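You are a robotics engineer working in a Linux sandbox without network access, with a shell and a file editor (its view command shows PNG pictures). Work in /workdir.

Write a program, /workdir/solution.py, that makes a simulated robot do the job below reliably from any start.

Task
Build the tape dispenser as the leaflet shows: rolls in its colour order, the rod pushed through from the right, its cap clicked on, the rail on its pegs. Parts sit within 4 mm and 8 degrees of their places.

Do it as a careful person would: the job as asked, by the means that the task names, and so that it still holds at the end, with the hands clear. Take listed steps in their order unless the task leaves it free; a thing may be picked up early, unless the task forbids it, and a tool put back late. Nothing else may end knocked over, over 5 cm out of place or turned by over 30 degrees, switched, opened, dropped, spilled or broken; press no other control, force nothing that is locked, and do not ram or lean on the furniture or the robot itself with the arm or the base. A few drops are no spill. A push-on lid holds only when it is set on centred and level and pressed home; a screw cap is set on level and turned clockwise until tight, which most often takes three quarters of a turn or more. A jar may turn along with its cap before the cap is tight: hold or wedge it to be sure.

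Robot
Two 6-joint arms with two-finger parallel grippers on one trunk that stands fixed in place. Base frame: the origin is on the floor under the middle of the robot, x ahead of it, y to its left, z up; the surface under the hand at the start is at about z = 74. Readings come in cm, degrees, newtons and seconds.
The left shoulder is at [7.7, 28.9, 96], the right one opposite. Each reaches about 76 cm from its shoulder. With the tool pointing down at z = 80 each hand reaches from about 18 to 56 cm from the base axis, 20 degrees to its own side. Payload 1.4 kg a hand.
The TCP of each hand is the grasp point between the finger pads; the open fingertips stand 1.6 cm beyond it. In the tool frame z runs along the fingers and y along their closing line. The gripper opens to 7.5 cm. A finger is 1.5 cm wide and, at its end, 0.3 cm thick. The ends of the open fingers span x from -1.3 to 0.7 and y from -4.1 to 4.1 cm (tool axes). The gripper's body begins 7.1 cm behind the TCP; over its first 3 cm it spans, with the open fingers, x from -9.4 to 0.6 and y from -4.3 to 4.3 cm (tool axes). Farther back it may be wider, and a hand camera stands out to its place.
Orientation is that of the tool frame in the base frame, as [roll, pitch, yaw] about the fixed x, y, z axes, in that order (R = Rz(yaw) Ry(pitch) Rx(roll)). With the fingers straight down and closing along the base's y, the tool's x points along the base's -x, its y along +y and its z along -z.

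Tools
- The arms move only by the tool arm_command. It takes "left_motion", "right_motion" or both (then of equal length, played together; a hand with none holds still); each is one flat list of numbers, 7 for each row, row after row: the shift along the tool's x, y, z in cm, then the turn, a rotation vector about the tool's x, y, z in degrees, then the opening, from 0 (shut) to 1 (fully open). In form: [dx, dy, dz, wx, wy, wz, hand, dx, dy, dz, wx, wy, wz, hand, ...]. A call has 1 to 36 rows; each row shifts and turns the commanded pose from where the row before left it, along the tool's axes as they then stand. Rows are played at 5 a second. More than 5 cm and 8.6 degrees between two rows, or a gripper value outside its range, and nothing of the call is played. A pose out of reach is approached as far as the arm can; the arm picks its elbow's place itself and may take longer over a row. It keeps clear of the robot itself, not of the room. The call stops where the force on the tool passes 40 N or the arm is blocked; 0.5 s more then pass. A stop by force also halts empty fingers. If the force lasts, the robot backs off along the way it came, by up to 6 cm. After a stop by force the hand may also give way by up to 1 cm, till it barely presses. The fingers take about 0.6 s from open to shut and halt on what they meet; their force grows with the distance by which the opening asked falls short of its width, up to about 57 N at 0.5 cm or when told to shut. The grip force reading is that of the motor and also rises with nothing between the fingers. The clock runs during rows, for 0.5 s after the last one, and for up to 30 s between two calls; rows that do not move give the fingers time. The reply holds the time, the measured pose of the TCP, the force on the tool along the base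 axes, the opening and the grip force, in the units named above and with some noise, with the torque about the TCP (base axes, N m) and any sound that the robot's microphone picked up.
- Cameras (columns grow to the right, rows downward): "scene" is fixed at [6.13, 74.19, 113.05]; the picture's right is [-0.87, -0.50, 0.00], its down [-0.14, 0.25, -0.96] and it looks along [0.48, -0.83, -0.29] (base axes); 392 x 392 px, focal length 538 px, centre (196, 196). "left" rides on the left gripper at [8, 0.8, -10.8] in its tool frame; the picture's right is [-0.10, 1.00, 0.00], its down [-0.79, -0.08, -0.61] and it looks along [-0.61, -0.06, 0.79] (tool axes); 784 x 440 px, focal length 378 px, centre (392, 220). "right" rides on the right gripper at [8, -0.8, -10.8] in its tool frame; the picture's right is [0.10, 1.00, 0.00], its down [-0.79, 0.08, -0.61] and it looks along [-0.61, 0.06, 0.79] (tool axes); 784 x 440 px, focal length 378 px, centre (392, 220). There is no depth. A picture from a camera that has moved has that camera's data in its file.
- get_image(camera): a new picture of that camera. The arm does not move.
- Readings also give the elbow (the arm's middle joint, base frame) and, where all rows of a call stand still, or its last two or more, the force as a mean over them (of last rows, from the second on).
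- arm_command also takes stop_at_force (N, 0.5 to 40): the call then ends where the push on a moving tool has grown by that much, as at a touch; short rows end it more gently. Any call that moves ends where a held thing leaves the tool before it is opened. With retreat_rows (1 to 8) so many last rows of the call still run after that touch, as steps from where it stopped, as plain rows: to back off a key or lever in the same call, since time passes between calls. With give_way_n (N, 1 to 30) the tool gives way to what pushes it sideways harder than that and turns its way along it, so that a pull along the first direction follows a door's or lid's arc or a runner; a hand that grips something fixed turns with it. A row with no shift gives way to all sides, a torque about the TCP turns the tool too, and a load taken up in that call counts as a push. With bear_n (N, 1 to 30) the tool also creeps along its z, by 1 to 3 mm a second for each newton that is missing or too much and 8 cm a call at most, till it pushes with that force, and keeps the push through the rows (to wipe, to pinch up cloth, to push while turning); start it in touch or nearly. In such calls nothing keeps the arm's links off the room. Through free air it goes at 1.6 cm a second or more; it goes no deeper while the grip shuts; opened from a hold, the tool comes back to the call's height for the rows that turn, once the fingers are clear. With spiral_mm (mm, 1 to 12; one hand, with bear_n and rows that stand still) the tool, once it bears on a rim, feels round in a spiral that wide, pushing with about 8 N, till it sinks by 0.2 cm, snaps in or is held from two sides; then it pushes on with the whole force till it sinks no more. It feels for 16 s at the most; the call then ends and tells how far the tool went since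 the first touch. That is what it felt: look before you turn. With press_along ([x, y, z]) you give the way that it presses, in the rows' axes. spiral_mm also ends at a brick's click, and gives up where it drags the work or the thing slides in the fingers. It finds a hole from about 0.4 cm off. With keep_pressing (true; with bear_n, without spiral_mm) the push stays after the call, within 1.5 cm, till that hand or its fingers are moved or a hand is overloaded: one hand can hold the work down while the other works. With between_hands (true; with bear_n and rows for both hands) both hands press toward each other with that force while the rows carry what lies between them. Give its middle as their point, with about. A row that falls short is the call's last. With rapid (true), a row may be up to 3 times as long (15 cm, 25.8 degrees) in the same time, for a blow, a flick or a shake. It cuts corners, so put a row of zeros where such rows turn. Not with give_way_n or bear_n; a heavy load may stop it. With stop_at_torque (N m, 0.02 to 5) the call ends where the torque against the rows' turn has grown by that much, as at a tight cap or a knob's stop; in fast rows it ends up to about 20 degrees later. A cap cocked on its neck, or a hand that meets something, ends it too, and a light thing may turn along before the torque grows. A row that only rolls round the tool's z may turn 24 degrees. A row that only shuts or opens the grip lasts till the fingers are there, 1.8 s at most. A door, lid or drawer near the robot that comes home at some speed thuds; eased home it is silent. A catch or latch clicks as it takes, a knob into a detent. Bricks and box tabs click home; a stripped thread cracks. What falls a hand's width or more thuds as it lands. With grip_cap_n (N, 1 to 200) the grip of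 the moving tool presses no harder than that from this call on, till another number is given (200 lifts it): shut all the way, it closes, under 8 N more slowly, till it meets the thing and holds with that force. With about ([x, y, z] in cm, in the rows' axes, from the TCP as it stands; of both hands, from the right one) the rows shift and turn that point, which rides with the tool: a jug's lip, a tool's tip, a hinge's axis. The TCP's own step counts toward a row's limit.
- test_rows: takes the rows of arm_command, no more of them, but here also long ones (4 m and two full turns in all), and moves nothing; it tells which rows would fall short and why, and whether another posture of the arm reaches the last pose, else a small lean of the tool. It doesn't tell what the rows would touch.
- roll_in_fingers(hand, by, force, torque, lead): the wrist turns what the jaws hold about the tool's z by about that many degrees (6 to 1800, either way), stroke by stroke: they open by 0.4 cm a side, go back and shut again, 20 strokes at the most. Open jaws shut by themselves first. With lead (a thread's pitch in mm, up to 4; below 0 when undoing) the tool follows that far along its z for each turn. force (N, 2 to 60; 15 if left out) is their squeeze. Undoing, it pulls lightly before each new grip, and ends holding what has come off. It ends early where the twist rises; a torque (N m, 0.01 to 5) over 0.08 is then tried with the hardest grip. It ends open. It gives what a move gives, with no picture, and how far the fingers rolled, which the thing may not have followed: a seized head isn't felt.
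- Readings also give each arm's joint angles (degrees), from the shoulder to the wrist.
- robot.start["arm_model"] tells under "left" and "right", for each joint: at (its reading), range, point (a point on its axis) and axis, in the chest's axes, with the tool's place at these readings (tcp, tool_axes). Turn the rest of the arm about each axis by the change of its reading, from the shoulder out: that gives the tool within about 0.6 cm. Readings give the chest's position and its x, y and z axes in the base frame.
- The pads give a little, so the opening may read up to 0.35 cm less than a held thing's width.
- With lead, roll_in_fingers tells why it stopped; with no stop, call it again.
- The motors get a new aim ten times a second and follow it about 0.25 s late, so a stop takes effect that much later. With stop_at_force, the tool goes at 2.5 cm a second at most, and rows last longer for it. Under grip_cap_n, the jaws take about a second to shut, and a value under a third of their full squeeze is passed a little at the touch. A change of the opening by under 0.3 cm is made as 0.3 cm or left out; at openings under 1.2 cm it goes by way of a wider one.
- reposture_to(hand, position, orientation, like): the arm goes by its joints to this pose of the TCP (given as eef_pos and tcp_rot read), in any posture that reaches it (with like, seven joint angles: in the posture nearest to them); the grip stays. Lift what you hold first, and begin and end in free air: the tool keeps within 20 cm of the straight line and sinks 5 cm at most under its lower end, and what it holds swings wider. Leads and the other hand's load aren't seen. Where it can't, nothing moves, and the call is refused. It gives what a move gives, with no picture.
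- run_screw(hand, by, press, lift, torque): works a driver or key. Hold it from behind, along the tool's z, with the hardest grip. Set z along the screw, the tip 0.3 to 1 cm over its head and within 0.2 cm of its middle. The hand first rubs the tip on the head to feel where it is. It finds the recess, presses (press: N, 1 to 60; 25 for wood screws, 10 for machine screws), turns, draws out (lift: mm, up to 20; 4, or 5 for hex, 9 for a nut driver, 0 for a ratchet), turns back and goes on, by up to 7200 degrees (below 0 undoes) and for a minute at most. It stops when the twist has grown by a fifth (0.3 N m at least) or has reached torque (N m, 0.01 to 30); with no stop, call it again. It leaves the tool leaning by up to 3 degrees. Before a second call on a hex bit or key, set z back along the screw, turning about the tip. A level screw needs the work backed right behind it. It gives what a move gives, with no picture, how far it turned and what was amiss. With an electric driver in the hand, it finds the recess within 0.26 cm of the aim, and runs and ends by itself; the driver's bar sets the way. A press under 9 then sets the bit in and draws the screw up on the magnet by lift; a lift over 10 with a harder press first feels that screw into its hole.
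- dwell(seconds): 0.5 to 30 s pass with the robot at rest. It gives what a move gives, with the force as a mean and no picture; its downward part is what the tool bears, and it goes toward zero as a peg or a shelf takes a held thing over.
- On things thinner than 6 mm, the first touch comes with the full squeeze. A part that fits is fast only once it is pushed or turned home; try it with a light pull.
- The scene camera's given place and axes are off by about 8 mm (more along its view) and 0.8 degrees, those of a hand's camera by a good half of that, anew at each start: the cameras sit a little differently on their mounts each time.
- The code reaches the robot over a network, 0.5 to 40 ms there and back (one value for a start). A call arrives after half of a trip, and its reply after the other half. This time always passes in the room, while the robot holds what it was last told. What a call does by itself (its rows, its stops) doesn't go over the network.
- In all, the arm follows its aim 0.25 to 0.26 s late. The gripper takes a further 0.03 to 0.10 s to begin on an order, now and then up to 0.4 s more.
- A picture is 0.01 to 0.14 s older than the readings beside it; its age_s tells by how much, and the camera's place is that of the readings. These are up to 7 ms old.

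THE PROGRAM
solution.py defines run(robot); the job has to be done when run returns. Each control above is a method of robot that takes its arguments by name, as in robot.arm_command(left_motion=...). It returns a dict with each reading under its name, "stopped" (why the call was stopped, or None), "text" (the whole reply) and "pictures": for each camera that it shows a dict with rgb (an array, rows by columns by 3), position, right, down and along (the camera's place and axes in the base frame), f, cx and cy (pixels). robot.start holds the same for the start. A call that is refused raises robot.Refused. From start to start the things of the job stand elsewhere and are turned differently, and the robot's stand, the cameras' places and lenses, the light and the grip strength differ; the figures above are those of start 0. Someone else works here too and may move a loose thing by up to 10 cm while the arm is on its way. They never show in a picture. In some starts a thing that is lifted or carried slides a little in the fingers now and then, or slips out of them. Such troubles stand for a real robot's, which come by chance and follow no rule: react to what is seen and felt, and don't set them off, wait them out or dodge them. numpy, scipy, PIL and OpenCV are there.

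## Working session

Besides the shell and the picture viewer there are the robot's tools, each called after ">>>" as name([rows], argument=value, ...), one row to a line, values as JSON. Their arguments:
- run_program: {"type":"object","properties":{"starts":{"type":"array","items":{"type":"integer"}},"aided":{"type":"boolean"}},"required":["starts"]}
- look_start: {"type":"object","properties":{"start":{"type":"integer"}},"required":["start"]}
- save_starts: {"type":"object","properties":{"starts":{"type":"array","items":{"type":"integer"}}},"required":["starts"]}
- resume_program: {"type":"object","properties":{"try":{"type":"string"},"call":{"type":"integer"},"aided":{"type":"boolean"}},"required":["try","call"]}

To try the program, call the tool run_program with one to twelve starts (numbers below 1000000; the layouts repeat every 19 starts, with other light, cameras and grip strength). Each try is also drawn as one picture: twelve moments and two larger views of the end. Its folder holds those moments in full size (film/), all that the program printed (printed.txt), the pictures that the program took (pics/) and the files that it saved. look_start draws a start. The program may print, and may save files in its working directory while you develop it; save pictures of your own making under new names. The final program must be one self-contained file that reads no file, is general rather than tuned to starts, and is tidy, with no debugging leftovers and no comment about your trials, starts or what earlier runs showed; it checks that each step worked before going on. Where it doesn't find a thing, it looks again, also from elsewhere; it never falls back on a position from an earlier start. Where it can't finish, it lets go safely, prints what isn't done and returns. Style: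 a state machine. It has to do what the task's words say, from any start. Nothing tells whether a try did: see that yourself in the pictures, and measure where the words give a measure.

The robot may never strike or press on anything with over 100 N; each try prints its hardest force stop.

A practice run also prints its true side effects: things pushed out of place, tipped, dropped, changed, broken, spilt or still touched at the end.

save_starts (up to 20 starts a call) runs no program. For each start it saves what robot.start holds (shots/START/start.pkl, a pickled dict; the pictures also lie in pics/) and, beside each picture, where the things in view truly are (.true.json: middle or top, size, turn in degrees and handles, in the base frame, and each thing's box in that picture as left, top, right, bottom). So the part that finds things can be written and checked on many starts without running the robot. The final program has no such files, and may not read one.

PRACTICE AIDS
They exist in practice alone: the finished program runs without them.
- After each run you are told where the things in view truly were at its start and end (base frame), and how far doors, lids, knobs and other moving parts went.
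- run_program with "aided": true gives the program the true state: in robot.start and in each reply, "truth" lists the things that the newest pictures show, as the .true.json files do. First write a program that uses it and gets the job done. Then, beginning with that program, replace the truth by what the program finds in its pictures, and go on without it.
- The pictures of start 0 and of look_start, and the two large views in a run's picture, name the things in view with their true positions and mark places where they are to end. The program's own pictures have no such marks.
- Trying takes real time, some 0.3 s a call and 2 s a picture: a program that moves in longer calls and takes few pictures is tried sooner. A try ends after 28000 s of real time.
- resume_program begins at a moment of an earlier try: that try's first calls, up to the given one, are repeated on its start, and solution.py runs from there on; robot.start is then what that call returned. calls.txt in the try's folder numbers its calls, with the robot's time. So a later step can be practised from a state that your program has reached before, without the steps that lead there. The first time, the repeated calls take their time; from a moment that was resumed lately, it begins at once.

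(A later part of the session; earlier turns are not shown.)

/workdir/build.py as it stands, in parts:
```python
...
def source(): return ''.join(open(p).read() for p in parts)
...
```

```bash
cd /workdir && cat src/h_scene.py; head -90 runs/113_start508/log.txt
```

```text
# ---------------------------------------------------------------- the scene

# The leaflet leans back on a stand: its sheet, the room that it takes, and all the room in which it may stand.
SHEET = Shape("white", [apply(spin(Y, 25), box((0, 0.3), (-21, 21), (0, 29.7)))], outlined=[0], spacing=1.0)
STAND = Solid([(x + 0.47 * z, y, z) for x in (-0.5, 13) for y in (-21.5, 21.5) for z in (-0.3, 28)])
BEHIND = Solid([(x + 0.5 * z, y, z) for x in (19, 32) for y in (-32, 30) for z in (-1, 29)])
BESIDE = [Solid(box((-17, 32), (side * 47, side * 75), (-1, 6))) for side in (1, -1)]
TRUNK = [Solid(box((-20, 13), (-45, 45), (60, 89))), Solid(box((-20, 10), (-45, 45), (89, 105)))]


def lowest(bodies):
    return min(apply(T, solid.points)[:, 2].min() for solid, T in bodies)


def highest(bodies):
    return max(apply(T, solid.points)[:, 2].max() for solid, T in bodies)


class Scene:
    """Both arms and what is known of the things round them."""

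    def __init__(self, robot):
        self.left, self.right = self.arms = Arm(robot, "left"), Arm(robot, "right")
        self.racks, self.leaflet, self.mixed = [], (BEHIND, shift()), False
        self.base = Part("base", BASE, BASE_RESTS, guises=[spin(Z, 180)])
        rolled = [spin(Z, yaw) @ spin(Y, angle) for angle in (0, 15, 30) for yaw in (0, 180)][1:]
        self.rolls = [Part(colour + " roll", shape, ROLL_RESTS, rolled, rack=(2.4, 2.8, 1.3), laid=1)
                      for colour, shape in ROLLS.items()]
        self.rod = Part("rod", ROD, ROD_RESTS, rack=(1.0, 8.0, 1.4), laid=1)
        self.cap = Part("cap", CAP, CAP_RESTS, guises=[spin(Z, a) for a in (90, 180, 270)], rack=(1.3, 1.3, 0.7))
        self.dividers = [Part("divider", DIVIDER, DIVIDER_RESTS, [spin(Z, 180)], rack=(3.2, 0.9, 0.95), laid=2)
                         for _ in SLOTS]
        self.rail = Part("rail", RAIL, RAIL_RESTS, [spin(Z, 180)])
        for part in (*self.rolls, self.rod, self.cap):
            part.round = True
        self.parts = [self.base, *self.rolls, self.rod, self.cap, *self.dividers, self.rail]

    def other(self, arm):
        return self.right if arm is self.left else self.left

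    def bodies(self, without=(), racks=True):
        """The solids of all parts whose place is known, and of the racks."""
        return [body for part in self.parts if part.pose is not None and part not in without
                for body in part.shape.at(part.pose)] + self.racks * racks

    def room(self, arm, q, width=None, load=None, alone=False, enough=2.0):
        """The clearance of an arm in a posture, with its load or with a given (part, hold)."""
        part, hold = load or (arm.load, arm.hold)
        *hand, forearm = arm.solids(q, width)
        hand += part.shape.at(arm.cal.pose(q, arm.slack) @ hold) if part else []
        fixed = [self.leaflet] + [(solid, shift()) for solid in BESIDE]
        points = np.vstack([apply(T, solid.points) for solid, T in hand])
        least = min(enough, (points[:, 2] - ground(points)).min())
        least = clearance(hand + [forearm], self.bodies([part]) + fixed, least)
        if not alone:
            least = clearance(hand + [forearm], self.other(arm).solids(), least + 2) - 2
        return clearance(hand, [(solid, arm.cal.robot) for solid in TRUNK], least + 1.5) - 1.5

    def height(self, arm, q):
        """How far the fingers or their load are over the mat."""
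        tool = arm.cal.pose(q, arm.slack)
        return lowest(finger_solids(tool, arm.width) + (arm.load.shape.at(tool @ arm.hold) if arm.load else []))

    def passable(self, arm, route, width, margin):
        """Whether the swings from posture to posture keep clear, and high except near their two ends."""
        ends = [(arm.kin.forward(q)[:3, 3], self.room(arm, q, width), self.height(arm, q))
                for q in (route[0], route[-1])]
        for a, b in zip(route, route[1:]):
            far, angle = apart(arm.kin.forward(a), arm.kin.forward(b))
            for s in np.linspace(0, 1, int(far / 1.5 + angle / 6) + 3)[1:]:
                q, need, high = a + s * (b - a), margin, 9.5
                for tip, room, height in ends:
                    away = arm.kin.forward(q)[:3, 3] - tip
                    need = min(need, room - 0.25 + 0.15 * np.linalg.norm(away))
                    high = min(high, height - 2.5 + np.linalg.norm(away[:2]))
                if self.height(arm, q) < high or self.room(arm, q, width, enough=need + 0.1) < need:
                    return False
        return True

    def nearest(self, arm, pose):
        """A posture in free air at this pose, or as near to it as the arm reaches."""
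        easy = apply(arm.cal.robot, (31, 26 * arm.side, 93))
        for s in np.linspace(0, 1, 11):
            q = arm.joints(frame(pose[:3, :3], pose[:3, 3] + s * (easy - pose[:3, 3])))
            if q is not None and self.room(arm, q) > 1.5:
                return q
        return None

    def travel(self, arm, goal, opening=None):
        """Swings an arm to a posture, over whatever is in the way."""
        if goal is None:
            raise Trouble("a pose is out of reach")
        width = max(arm.width, opening or 0)
        here, there = arm.pose, arm.cal.pose(goal, arm.slack)
        routes, detours = [[]], []
        for height in (10.5, 14, 18):
            up, over = (self.nearest(arm, shift(z=max(height - self.height(arm, q), 0)) @ T)
                        for q, T in ((arm.q, here), (goal, there)))
            routes += [[up], [over], [up, over]]
            if up is not None and over is not None:
                halfway = shift(z=7) @ arm.cal.pose((up + over) / 2, arm.slack)
                detours += [[up, self.nearest(arm, pose), over] for pose in (halfway, self.parked(arm))]
        for margin, route in itertools.product((1.5, 0.8), routes + detours):
            if all(q is not None for q in route) and self.passable(arm, [arm.q, *route, goal], width, margin):
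                stopped = arm.swing(*route, goal, opening=opening)
                if stopped:
                    raise Trouble("the %s arm was stopped on its way: %s" % (arm.hand, stopped))
                return
        raise Trouble("the %s arm has no clear way" % arm.hand)

    def parked(self, arm):
        return arm.cal.robot @ shift(27, 36 * arm.side, 96) @ tool_axes(-30 * arm.side)

    def park(self, arm):
        q = self.nearest(arm, self.parked(arm))
        if q is None or np.abs(q - arm.q).max() > 5:
            self.travel(arm, q)

    def watch(self, arm, target, yaw, pitch, distance, origin=None):
        """Brings a camera to where it sees a point of the base, or of another frame, clear of the fingers."""
        origin = self.base.pose if origin is None else origin
        axes = (origin @ tool_axes(yaw, pitch))[:3, :3]
        eye = apply(origin, target) - distance * axes @ arm.mount[:3, :3] @ unit(np.array([0, -0.3, 1]))
        self.travel(arm, self.nearest(arm, frame(axes, eye - axes @ arm.mount[:3, 3])), None if arm.load else 0)

    def observe(self, arm, target, yaw, pitch, distance):
        """Looks at a point of the base, again more steeply and from farther off till the mat's grid is clear."""
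        for attempt in range(3):
            with contextlib.suppress(Trouble):
                self.watch(arm, target, yaw * (1 - 0.15 * attempt), pitch - 8 * attempt, distance + 2 * attempt)
                view = self.look(arm)
                if view.fixed:
                    return view
        raise Trouble("the %s camera gets no clear view of the base" % arm.hand)

    def spot(self, x, y, yaw=0.0):
        """A pose on the mat, given by its place before the robot."""
        return flat(*apply(self.left.cal.robot, (x, y, 0))[:2], yaw)

    def look(self, arm, free=True):
        view = arm.look(free)
        view.fingers += self.other(arm).solids()
        KEEP.append(dict(jpg=cv2.imencode('.png', view.raw.astype(np.uint8))[1], f=view.f, pose=view.pose, fixed=view.fixed, tool=view.tool, width=arm.width, hand=arm.hand, parts=[p.pose for p in self.parts]))  #dev
        note('look', len(KEEP) - 1, arm.hand, view.fixed, arm.cal.rest[:3], arm.reply['time'])  #dev
        return view

    def fit(self, part, expected, spread, views, pivot=(0, 0, 0)):
        spread = np.array(spread) * [1, 1, 1, 1, not part.round, 1]
        riders = [rider for rider in self.parts if rider.seat is not None and part is self.base]
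        others = self.bodies([part, *riders])
        others += [body for rider in riders for body in rider.shape.at(expected @ rider.seat)]
        return Fit(part.shape, expected, spread, [view for view in views if view.fixed] or views, others, pivot)

    def book(self, part, pose):
        part.pose = pose
        if part.seat is not None:
            part.seat = inverse(self.base.pose) @ pose

    def set_base(self, pose):
        self.base.pose = pose
        for part in self.parts:
            if part.seat is not None:
                part.pose = None if pose is None else pose @ part.seat

    def best_guise(self, part, guess, spread, views):
        return max((self.fit(part, guess @ guise, spread, views) for guise in part.guises),
                   key=lambda fit: (fit.support - 0.6) * fit.count if fit.support > 0.6 else fit.support - 0.6)

    def lost(self):
        return [part for part in self.parts if part.pose is None and part.seat is None]

    def search(self, views, least, margin):
        """Finds in these pictures the parts whose place is not known; each find explains what it hides.

        What can roll is also looked for within the margin round the board.
        """
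        fresh, rosy = [], [roll for roll in self.rolls if roll.shape is ROSY]
        self.mixed |= all(roll.pose is None and roll.seat is None for roll in rosy)
        for threshold in (0.75, 0.64, 0.6, least, least):
            for shape in dict.fromkeys(part.shape for part in self.lost()):
                fresh += self.search_shape(shape, views, threshold, margin)
                self.set_base(self.base.pose)
        for part in fresh:
            part.pose = self.fit(part, part.pose, np.array(part.spread) / 2, views).pose
        self.set_base(self.base.pose)
        if self.mixed and all(roll.pose is not None for roll in rosy):
            self.tell_apart(*rosy, views)
        if self.leaflet[0] is BEHIND and clearance(self.bodies(racks=False), [self.leaflet], 2) < 1.5:
            self.find_leaflet(views)

    def tell_apart(self, pink, purple, views):
        """Of the two rosy rolls, the bluer is the purple one."""
        def blueness(roll):
            points = apply(roll.pose, drum(1.9, -0.5, 0.5))
            violet, rosy = (sum(view.likeness(colour, view.project(points)).sum() for view in views)
                            for colour in ("violet", "rosy"))
            return violet / (rosy + 1)

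        note("rosy", blueness(pink), blueness(purple))  #dev
        if blueness(pink) > blueness(purple):
            pink.pose, pink.spread, purple.pose, purple.spread = purple.pose, purple.spread, pink.pose, pink.spread
        self.mixed = False

    def find_leaflet(self, views):
        """Measures where the leaflet stands, so that a hand can go close to it."""
        guesses = (flat(x, y, yaw, -0.5) for x, y, yaw in box((21, 24), (-8, -3, 2, 7), (-10, -3, 4, 11)))
        fits = (Fit(SHEET, guess, (1.2, 2, 0.1, 0, 0.5, 3), views) for guess in guesses)
        fit = max(fits, key=lambda fit: fit.evidence)
        note("sheet", fit.pose[:3, 3], yaw_of(fit.pose), fit.support, fit.count)  #dev
        if fit.sure:
            self.leaflet = STAND, fit.pose

    def search_shape(self, shape, views, threshold, margin):
        missing = [part for part in self.lost() if part.shape is shape]
        found, finds, part = [], [], missing[0]
        for unusual, (rest, yaws, spread) in enumerate(part.rests):
            count = (2 if unusual else 6) + 2 * len(missing)
            for guess in candidates(views, shape, rest, yaws, count, self.bodies(racks=False), margin * part.round):
                fit = self.best_guise(part, guess, spread, views)
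                found += [(fit.support - 0.08 * bool(unusual), fit.pose, spread)] * (fit.count > 50)
        for support, pose, spread in sorted(found, key=lambda item: -item[0]):
            others = self.bodies([self.base] * int(pose[2, 3] > DECK + 1.2), racks=False)
            if missing and support > threshold and clearance(shape.at(pose), others, 0) > -0.25:
                finds.append(missing.pop())
                finds[-1].pose, finds[-1].spread, finds[-1].place = pose, spread, None
                note("found", part.name, pose[:3, 3], round(yaw_of(pose), 1), support, threshold)  #dev
        return finds


== survey call 346 t 621.60
look 0 left True [-0.01  0.02 -0.06] 633.80
look 1 left True [-0.09  0.04 -0.01] 638.40
look 2 left True [-0.   -0.09  0.01] 643.00
look 3 left True [-0.04  0.05 -0.05] 647.60
look 4 left True [ 0.07 -0.03 -0.01] 653.00
relocate base [ 0.02  0.    0.    0.    0.   -0.05] 0.94 840
slid 366.00 -97.00 -24.50 76.50 62.00 -15.50 -93.00
relocate cap [-0.01 -0.    0.03  0.    0.    0.38] 0.96 389
relocate rail [-0.    0.02  0.    0.    0.    0.01] 0.99 298
slid 146.00 -12.00 20.50 60.00 43.00 -19.00 -72.50
== take_rod call 358 t 655.80
look 5 right True [ 0.01 -0.01  0.03] 659.50
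hold [ 0.02  0.31 -0.21 -0.28  0.08  0.1 ] 0.69 32
look 6 left True [ 0.05 -0.01  0.05] 667.10
relocate rod [-0.43  0.03  0.16 -0.42  0.17  0.66] 0.25 215
TROUBLE take_rod the rod is not where it was
== recover call 362 t 667.10
== survey call 363 t 668.20
look 7 left True [-0.02  0.03 -0.04] 680.90
look 8 left True [-0.13  0.02 -0.01] 685.50
look 9 left True [ 0.01 -0.1   0.02] 690.00
look 10 left True [ 0.01  0.05 -0.05] 694.60
look 11 left True [ 0.07 -0.02 -0.  ] 700.00
relocate base [ 0.   -0.01  0.    0.    0.   -0.  ] 0.94 842
slid 373.00 -95.00 -27.00 62.50 57.50 -6.00 -84.00
relocate cap [-0.01  0.    0.01  0.    0.   -0.02] 0.95 393
relocate rail [0.   0.02 0.   0.   0.   0.01] 0.99 284
slid 139.00 -11.50 24.50 72.50 34.00 -16.50 -72.50
== take_rod call 375 t 702.70
look 12 right True [ 0.    0.01 -0.04] 704.50
hold [-0.09 -0.04 -0.99 -5.27  1.03  0.27] 0.90 39
look 13 left True [ 0.05 -0.03  0.07] 712.00
relocate rod [-0.4   0.08 -0.05  0.5   0.07  0.73] 0.26 195
TROUBLE take_rod the rod is not where it was
== recover call 379 t 712.00
== survey call 380 t 713.00
look 14 left True [-0.04  0.03 -0.06] 725.70
look 15 left True [-0.1   0.04 -0.01] 730.30
look 16 left True [ 0.02 -0.08  0.03] 735.00
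look 17 left True [ 0.01  0.01 -0.05] 739.80
look 18 left True [ 0.05 -0.07 -0.01] 745.20
relocate base [0. 0. 0. 0. 0. 0.] 0.93 842
slid 360.00 -108.00 -27.50 62.00 45.00 -15.50 -79.50
relocate cap [ 0.   -0.   -0.01  0.    0.   -0.02] 0.95 391
relocate rail [0.   0.01 0.   0.   0.   0.03] 0.99 285
slid 140.50 -9.00 30.00 67.50 38.00 -13.50 -70.00
== take_rod call 392 t 748.00
look 19 right True [ 0.    0.02 -0.04] 749.80
hold [-0.27  0.03 -0.47 -2.37  0.77  1.33] 0.93 41
look 20 left True [0.03 0.01 0.08] 757.20
relocate rod [ 0.2  -0.1  -0.16  0.77 -0.61 -1.72] 0.26 195
TROUBLE take_rod the rod is not where it was
== recover call 396 t 757.20
== survey call 397 t 758.30
look 21 left True [-0.01  0.03 -0.05] 771.00
look 22 left True [-0.12  0.    0.  ] 775.50
look 23 left True [ 0.02 -0.06  0.02] 780.30
look 24 left True [-0.01 -0.   -0.  ] 785.10
look 25 left True [ 0.07 -0.02 -0.02] 790.50
relocate base [ 0.   -0.    0.    0.    0.    0.02] 0.93 843
slid 363.50 -85.00 -18.00 78.50 60.00 -6.50 -86.00
relocate cap [-0.    0.    0.02  0.    0.    0.1 ] 0.95 394
relocate rail [-0.   -0.01  0.    0.    0.   -0.02] 1.00 289
slid 143.50 -7.50 28.50 74.50 39.00 -17.00 -69.50
== take_rod call 409 t 793.20
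look 26 right True [ 0.03 -0.01 -0.  ] 795.00
hold [-0.33  0.05 -0.28 -1.48  0.67  1.55] 1.00 40
look 27 left True [0.03 0.03 0.06] 802.50
relocate rod [ 0.17 -0.04  0.21 -0.83 -0.2  -1.05] 0.41 165
TROUBLE take_rod the rod is not where it was
== recover call 413 t 802.50
== survey call 414 t 803.80
look 28 left True [-0.03  0.01 -0.06] 816.50
look 29 left True [-0.12  0.02  0.01] 821.00
look 30 left True [ 0.02 -0.1   0.02] 825.60
look 31 left True [ 0.01  0.04 -0.01] 830.20
look 32 left True [ 0.08 -0.04 -0.01] 835.50
relocate base [0. 0. 0. 0. 0. 0.] 0.92 845
slid 354.50 -98.00 -23.50 60.50 46.50 -22.00 -82.00
relocate cap [-0.   -0.   -0.01  0.    0.   -0.32] 0.94 390
relocate rail [ 0.    0.01  0.    0.    0.   -0.01] 0.99 287
slid 141.50 -7.50 29.50 69.50 37.50 -15.00 -72.00
== take_rod call 426 t 838.30
look 33 right True [-0.   -0.04 -0.01] 840.20
hold [-0.21 -0.14 -0.28 -1.65  0.59  1.14] 1.00 40
look 34 left True [0.04 0.01 0.06] 847.60
relocate rod [-0.64  0.06  0.34 -0.22  0.97  2.8 ] 0.62 154
STOP stopped in row 14 (left hand): the arm was blocked (hand on something outside); the commanded pose is now the measured one time: 854.0
left_eef_pos: [30.38, -12.98, 81.59]
```

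```bash
cd /workdir && cat kv.py | head -60; python3 -c "import build;open('core.py','w').write(build.source())"; python3 kv.py 113_start508 2 1.0 5 6 12 13 47 48
```

```text
from dbg import *
import sys,glob
class R: start=pickle.load(open('/workdir/shots/0/start.pkl','rb'))
def keep(run):
    d=glob.glob('/workdir/runs/%s*'%run)[0];return pickle.load(open(d+'/keep.pkl','rb'))
def kview(k):
    v=View(dict(rgb=cv2.imdecode(k['jpg'],1),f=k['f'],cx=392,cy=220,right=[1,0,0],down=[0,1,0],along=[0,0,1],position=[0,0,0]))
    v.stand(k['tool'],inverse(k['tool'])@k['pose'],k['width']);v.fixed=k['fixed'];return v
def scene(k):
    S=Scene(R)
    for p,T in zip(S.parts,k['parts']): p.pose=T
    return S
def draw(k,zoom=1,crop=None,S=None):
    v=kview(k);S=S or scene(k)
    im=cv2.resize(v.raw.astype(np.uint8),None,fx=zoom,fy=zoom,interpolation=cv2.INTER_CUBIC)
    for p in S.parts:
        if p.pose is None: continue
        pts,n,o=p.shape.edges(v,p.pose,S.bodies([p]))
        for q in v.project(apply(p.pose,pts))[::2 if zoom<2 else 1]: cv2.circle(im,(int(round((q[0]*zoom-.5)*16)),int(round((q[1]*zoom-.5)*16))),12,(0,255,0),-1,cv2.LINE_AA,4)
    if crop: im=im[int(crop[1]*zoom):int(crop[3]*zoom),int(crop[0]*zoom):int(crop[2]*zoom)]
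    return Image.fromarray(im)
if __name__=='__main__':
    K=keep(sys.argv[1]);raw='raw' in sys.argv;idx=[int(a) for a in sys.argv[4:] if a!='raw']
    mont([Image.fromarray(kview(K[i]).raw.astype(np.uint8)) if raw else draw(K[i]) for i in idx],'/workdir/v/a.png',int(sys.argv[2]),float(sys.argv[3]),idx)
```

```bash
cd /workdir && grep -n -A60 "== take_rod" runs/110_start508/log.txt | head -150; ls runs/113_start508 runs/110_start508
```

```text
322:== take_rod call 260 t 517.00
323-chose rod right 0.72 0.50
324-look 65 right True [0.07 0.01 0.21] 526.20
325-relocate rod [ 0.02 -0.03  0.   -0.01  0.    0.01] 1.00 58
326-slid 29.00 -38.00 -45.50 -41.50 -21.00 -21.00 -19.00
327-at grasp [-0.02 -0.    0.09 -0.32  0.21  0.02]
328-gripped 2.28 54.10 [-0.   -0.01  0.09 -0.31  0.21  0.23]
329-lifted 2.28 [-0.07  0.05 -0.17  0.04  0.74  0.17] [-0.6, 0.0, -2.1]
330-look 66 right True [-0.1   0.04 -0.07] 539.00
331-hold [ 0.03  0.06 -0.25 -1.12  0.09 -0.27] 0.95 125
332-look 67 left True [ 0.05  0.   -0.02] 546.60
333-relocate rod [-0.12 -0.26 -0.43 -2.64  0.24  0.3 ] 0.95 212
334-at grasp [0.12 0.04 0.03 0.18 0.16 0.11]
335-gripped 0.84 53.50 [ 0.09  0.11 -0.11  0.27  0.15  0.23]
336-look 68 right True [ 0.01 -0.   -0.03] 559.10
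337-relocate rod [-0.08 -0.16  0.13  0.8  -0.06  0.29] 0.73 184
338-at grasp [-0.    0.    0.03  0.07  0.14  0.28]
339-gripped 2.24 53.90 [-0.06 -0.06 -0.04  0.21  0.26  0.1 ]
340-== aim_rod call 285 t 568.40
341-look 69 right True [-0.08  0.11 -0.05] 569.70
342-look 70 left True [-0.   -0.   -0.09] 575.10
343-hold [ 0.15  0.03 -0.    0.17 -0.01 -0.45] 0.72 313
344-track [ 0.01 -0.01  0.12] 0.92 37 3.2/1.00 5.1/0.99 4.7/1.00 4.9/0.93 3.1/0.69 -2.8/1.00
345-poise [-0.21 -0.8   0.28 -0.31 -0.8   0.28]
346-  trim 0.45 0
347-look 71 right True [-0.04  0.02 -0.05] 577.60
348-look 72 left True [-0.    0.   -0.08] 575.10
349-hold [ 0.78 -0.35 -0.91 -4.44  0.32 -3.93] 0.75 221
350-track [-0.   -0.01  0.01] 0.83 46 3.1/1.00 5.1/0.99 4.7/1.00 4.9/0.93 3.0/0.60 -2.8/1.00
351-poise [ 1.68 -0.6  -1.83  0.26 -0.47 -0.06]
352-  trim 6.37 0
353-STOP None time: 582.5
354-left_eef_pos: [26.53, -8.68, 88.62]
355-left_tcp_rot: [179.7, 17.9, 163.2]
356-left_wrist_force: [1.4, -2.3, -0.4]
357-left_ft_torque: [-0.06, 0.01, -0.06]
358-left_gripper_width: 0.0
359-left_grip_force: 38.
360-  trim 4.91 0
361-STOP None time: 583.4
362-left_eef_pos: [26.52, -8.69, 88.62]
363-left_tcp_rot: [179.8, 17.9, 163.2]
364-left_wrist_force: [2.2, -3.8, -0.5]
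365-left_ft_torque: [-0.05, 0.02, -0.06]
366-left_gripper_width: 0.0
367-left_grip_force: 38.
368-  trim 5.05 0
369-STOP None time: 584.3
370-left_eef_pos: [26.53, -8.68, 88.62]
371-left_tcp_rot: [179.7, 17.9, 163.2]
372-left_wrist_force: [1.7, -4.0, -0.4]
373-left_ft_torque: [-0.05, 0.05, -0.06]
374-left_gripper_width: 0.0
375-left_grip_force: 37.
376-  trim 6.94 0
377-STOP None time: 585.2
378-left_eef_pos: [26.52, -8.68, 88.62]
379-left_tcp_rot: [179.7, 17.9, 163.2]
380-left_wrist_force: [2.0, -2.7, -0.4]
381-left_ft_torque: [-0.09, 0.04, -0.03]
382-left_gripper_width: 0.0
runs/110_start508:
calls.txt
ck.pkl
film
film.png
keep.pkl
log.txt
pics
printed.txt
solution.py
trace.pkl

runs/113_start508:
calls.txt
ck.pkl
film
film.png
keep.pkl
log.txt
pics
printed.txt
solution.py
trace.pkl
```

View /workdir/v/a.png

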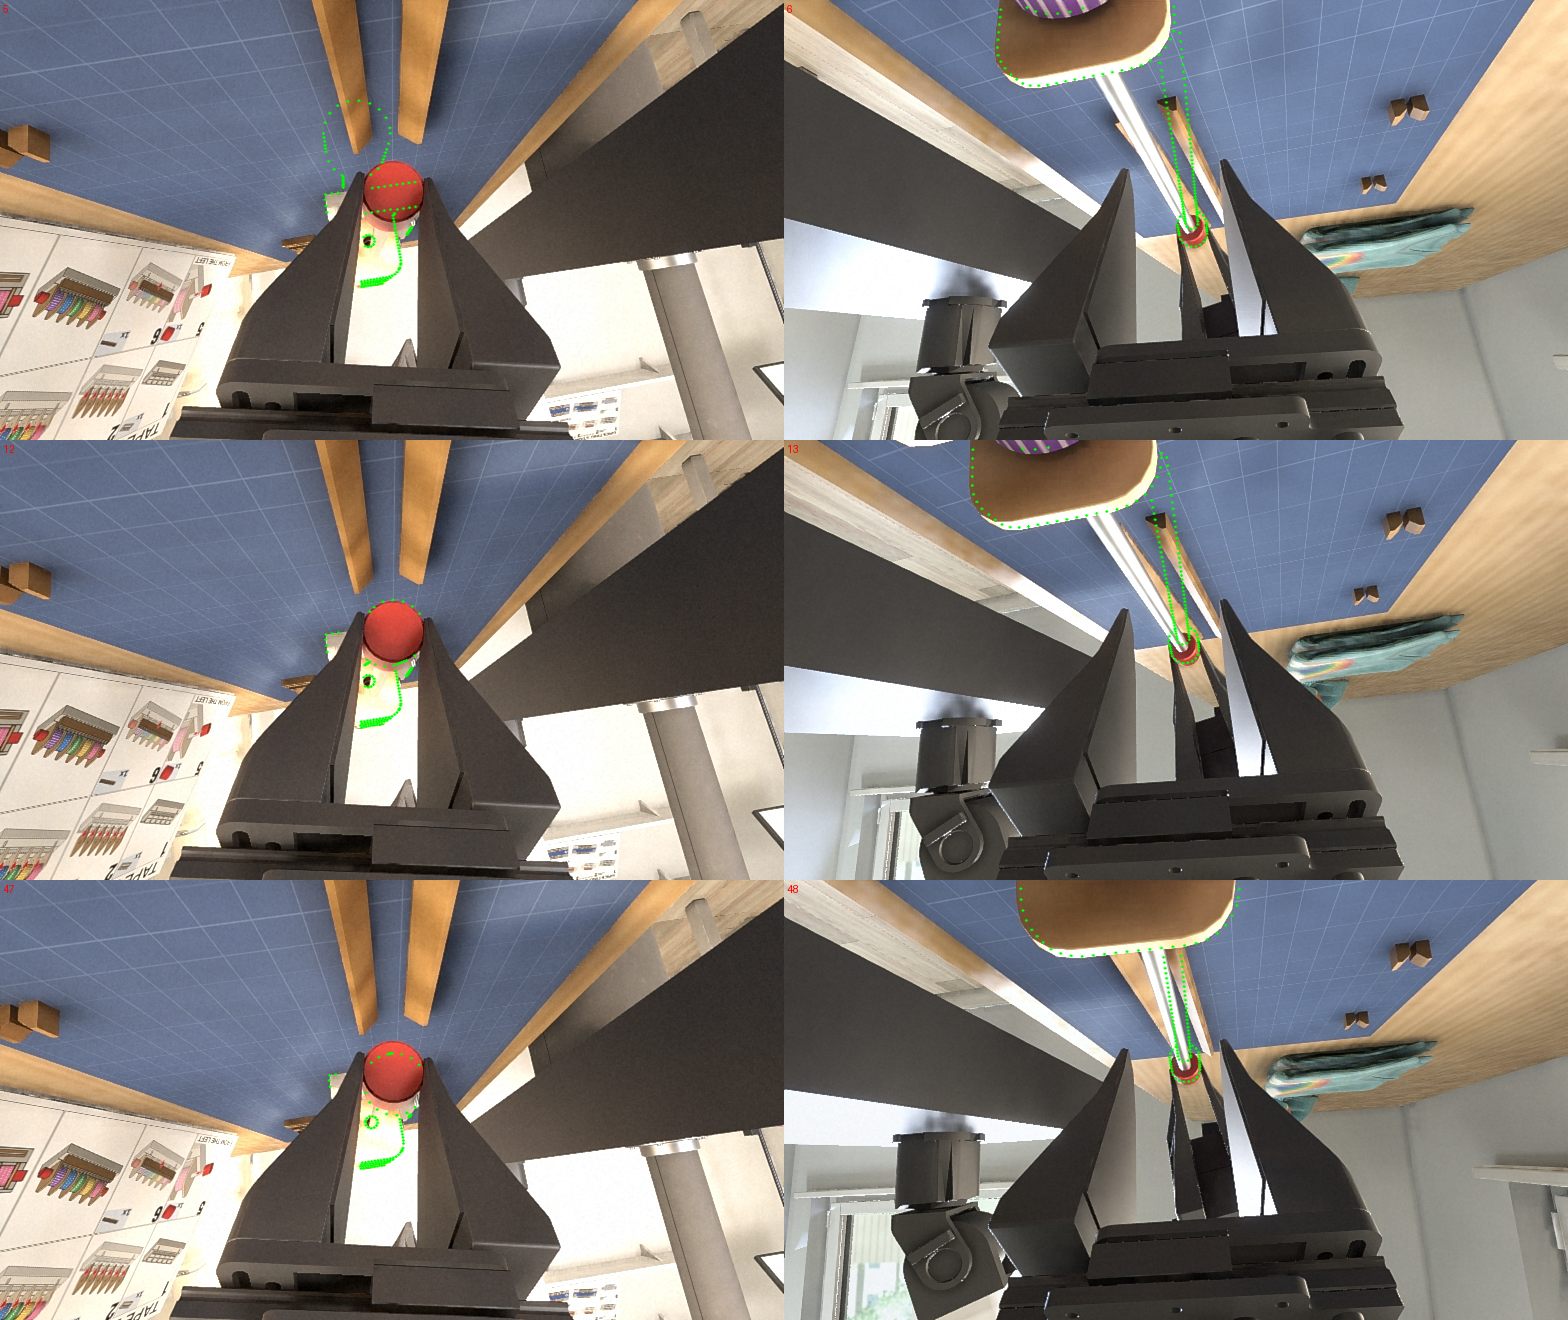

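```bash
cd /workdir && cat slides.py | head -30; cat > t116.py <<'E'
import glob,re,numpy as np
rows=[]
for f in sorted(glob.glob('runs/*/log.txt')):
    st=None
    for l in open(f):
        if l.startswith('=='): st=l.split()[1]
        if l.startswith('hold') and st in('aim_rod','take_rod'):
            v=np.array(re.findall(r'-?\d+\.?\d*',l.split(']')[0]),float)
            rest=l.split(']')[1].split()
            if len(v)==6 and np.linalg.norm(v[3:])>2.5: rows.append((f,st,v,rest))
for r in rows: print(r[0][5:-8],r[1],r[2],r[3])
E
python3 t116.py | tail -70
```

```text
import glob,re,sys,numpy as np
for d in sorted(glob.glob('runs/%s*_start*'%(sys.argv[1] if len(sys.argv)>1 else ''))):
    try: L=open(d+'/log.txt').read().split('\n')
    except: continue
    out=[];n=0;st=''
    for l in L:
        if l.startswith('=='): st=l.split()[1]
        if l.startswith('lifted'): n+=1
        if l.startswith('hold'):
            v=np.array(re.findall(r'-?\d+\.\d*',l.split(']')[0]),float)
            if len(v)==6 and np.linalg.norm(v[:3])>0.3: out.append('%s %.1f/%.0f'%(st[4:7],np.linalg.norm(v[:3]),np.linalg.norm(v[3:])))
        if 'left the tool' in l and l.startswith('STOP'): out.append('OUT '+st)
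    if n>3: print(d[5:],n,out)
045_start0 aim_rod [-0.44  0.68  2.61 11.43  0.16  2.37] ['0.56', '190', '[0.03', '0.12', '0.07', '0.5', '0.', '0.17']
045_start0 aim_rod [-0.03 -0.1   0.68  3.85 -0.01  0.62] ['0.54', '329', '[0.02', '0.04', '0.03', '0.18', '0.', '0.12']
045_start0 aim_rod [ 0.17  0.05  0.47  3.04 -0.   -1.12] ['0.57', '329', '[0.02', '0.04', '0.03', '0.19', '0.', '0.11']
045_start0 aim_rod [ 0.17  0.02  0.47  2.98  0.01 -1.09] ['0.59', '302', '[0.02', '0.03', '0.03', '0.19', '0.', '0.12']
045_start0 aim_rod [ 0.13  0.03  0.36  2.38 -0.01 -0.85] ['0.61', '285', '[0.02', '0.03', '0.02', '0.18', '0.', '0.12']
045_start0 aim_rod [ 0.35 -0.01  1.02  6.53  0.05 -2.26] ['0.86', '247', '[0.02', '0.02', '0.02', '0.16', '0.', '0.16']
064_start87 aim_rod [ 0.7  -0.35 -0.89 -4.42  0.34 -3.47] ['0.73', '215']
064_start87 aim_rod [-0.69  0.02  0.76  4.32 -0.38  3.85] ['0.74', '309']
064_start89 aim_rod [ 0.86 -0.32 -1.12 -5.17  0.44 -3.6 ] ['0.75', '230']
064_start89 aim_rod [-0.41  0.02  0.96  5.17 -0.47  2.16] ['0.66', '248']
064_start89 aim_rod [-0.43  0.01  0.44  2.39 -0.2   2.32] ['0.78', '316']
066_start98 take_rod [ 0.15  0.11  0.71  3.06 -0.29 -0.89] ['0.90', '143']
078_start109 take_rod [-0.03  0.09 -0.46 -2.96  0.25  0.1 ] ['0.90', '119']
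086_start133 aim_rod [ 0.43 -0.21 -0.41 -2.9   0.23 -1.87] ['0.69', '239']
086_start133 aim_rod [-0.34  0.12  0.41  2.53 -0.23  2.05] ['0.81', '312']
110_start508 aim_rod [ 0.78 -0.35 -0.91 -4.44  0.32 -3.93] ['0.75', '221']
110_start508 aim_rod [ 0.4   0.12 -0.41 -2.86  0.16 -2.48] ['0.84', '187']
113_start508 take_rod [-0.09 -0.04 -0.99 -5.27  1.03  0.27] ['0.90', '39']
113_start508 take_rod [-0.27  0.03 -0.47 -2.37  0.77  1.33] ['0.93', '41']
```

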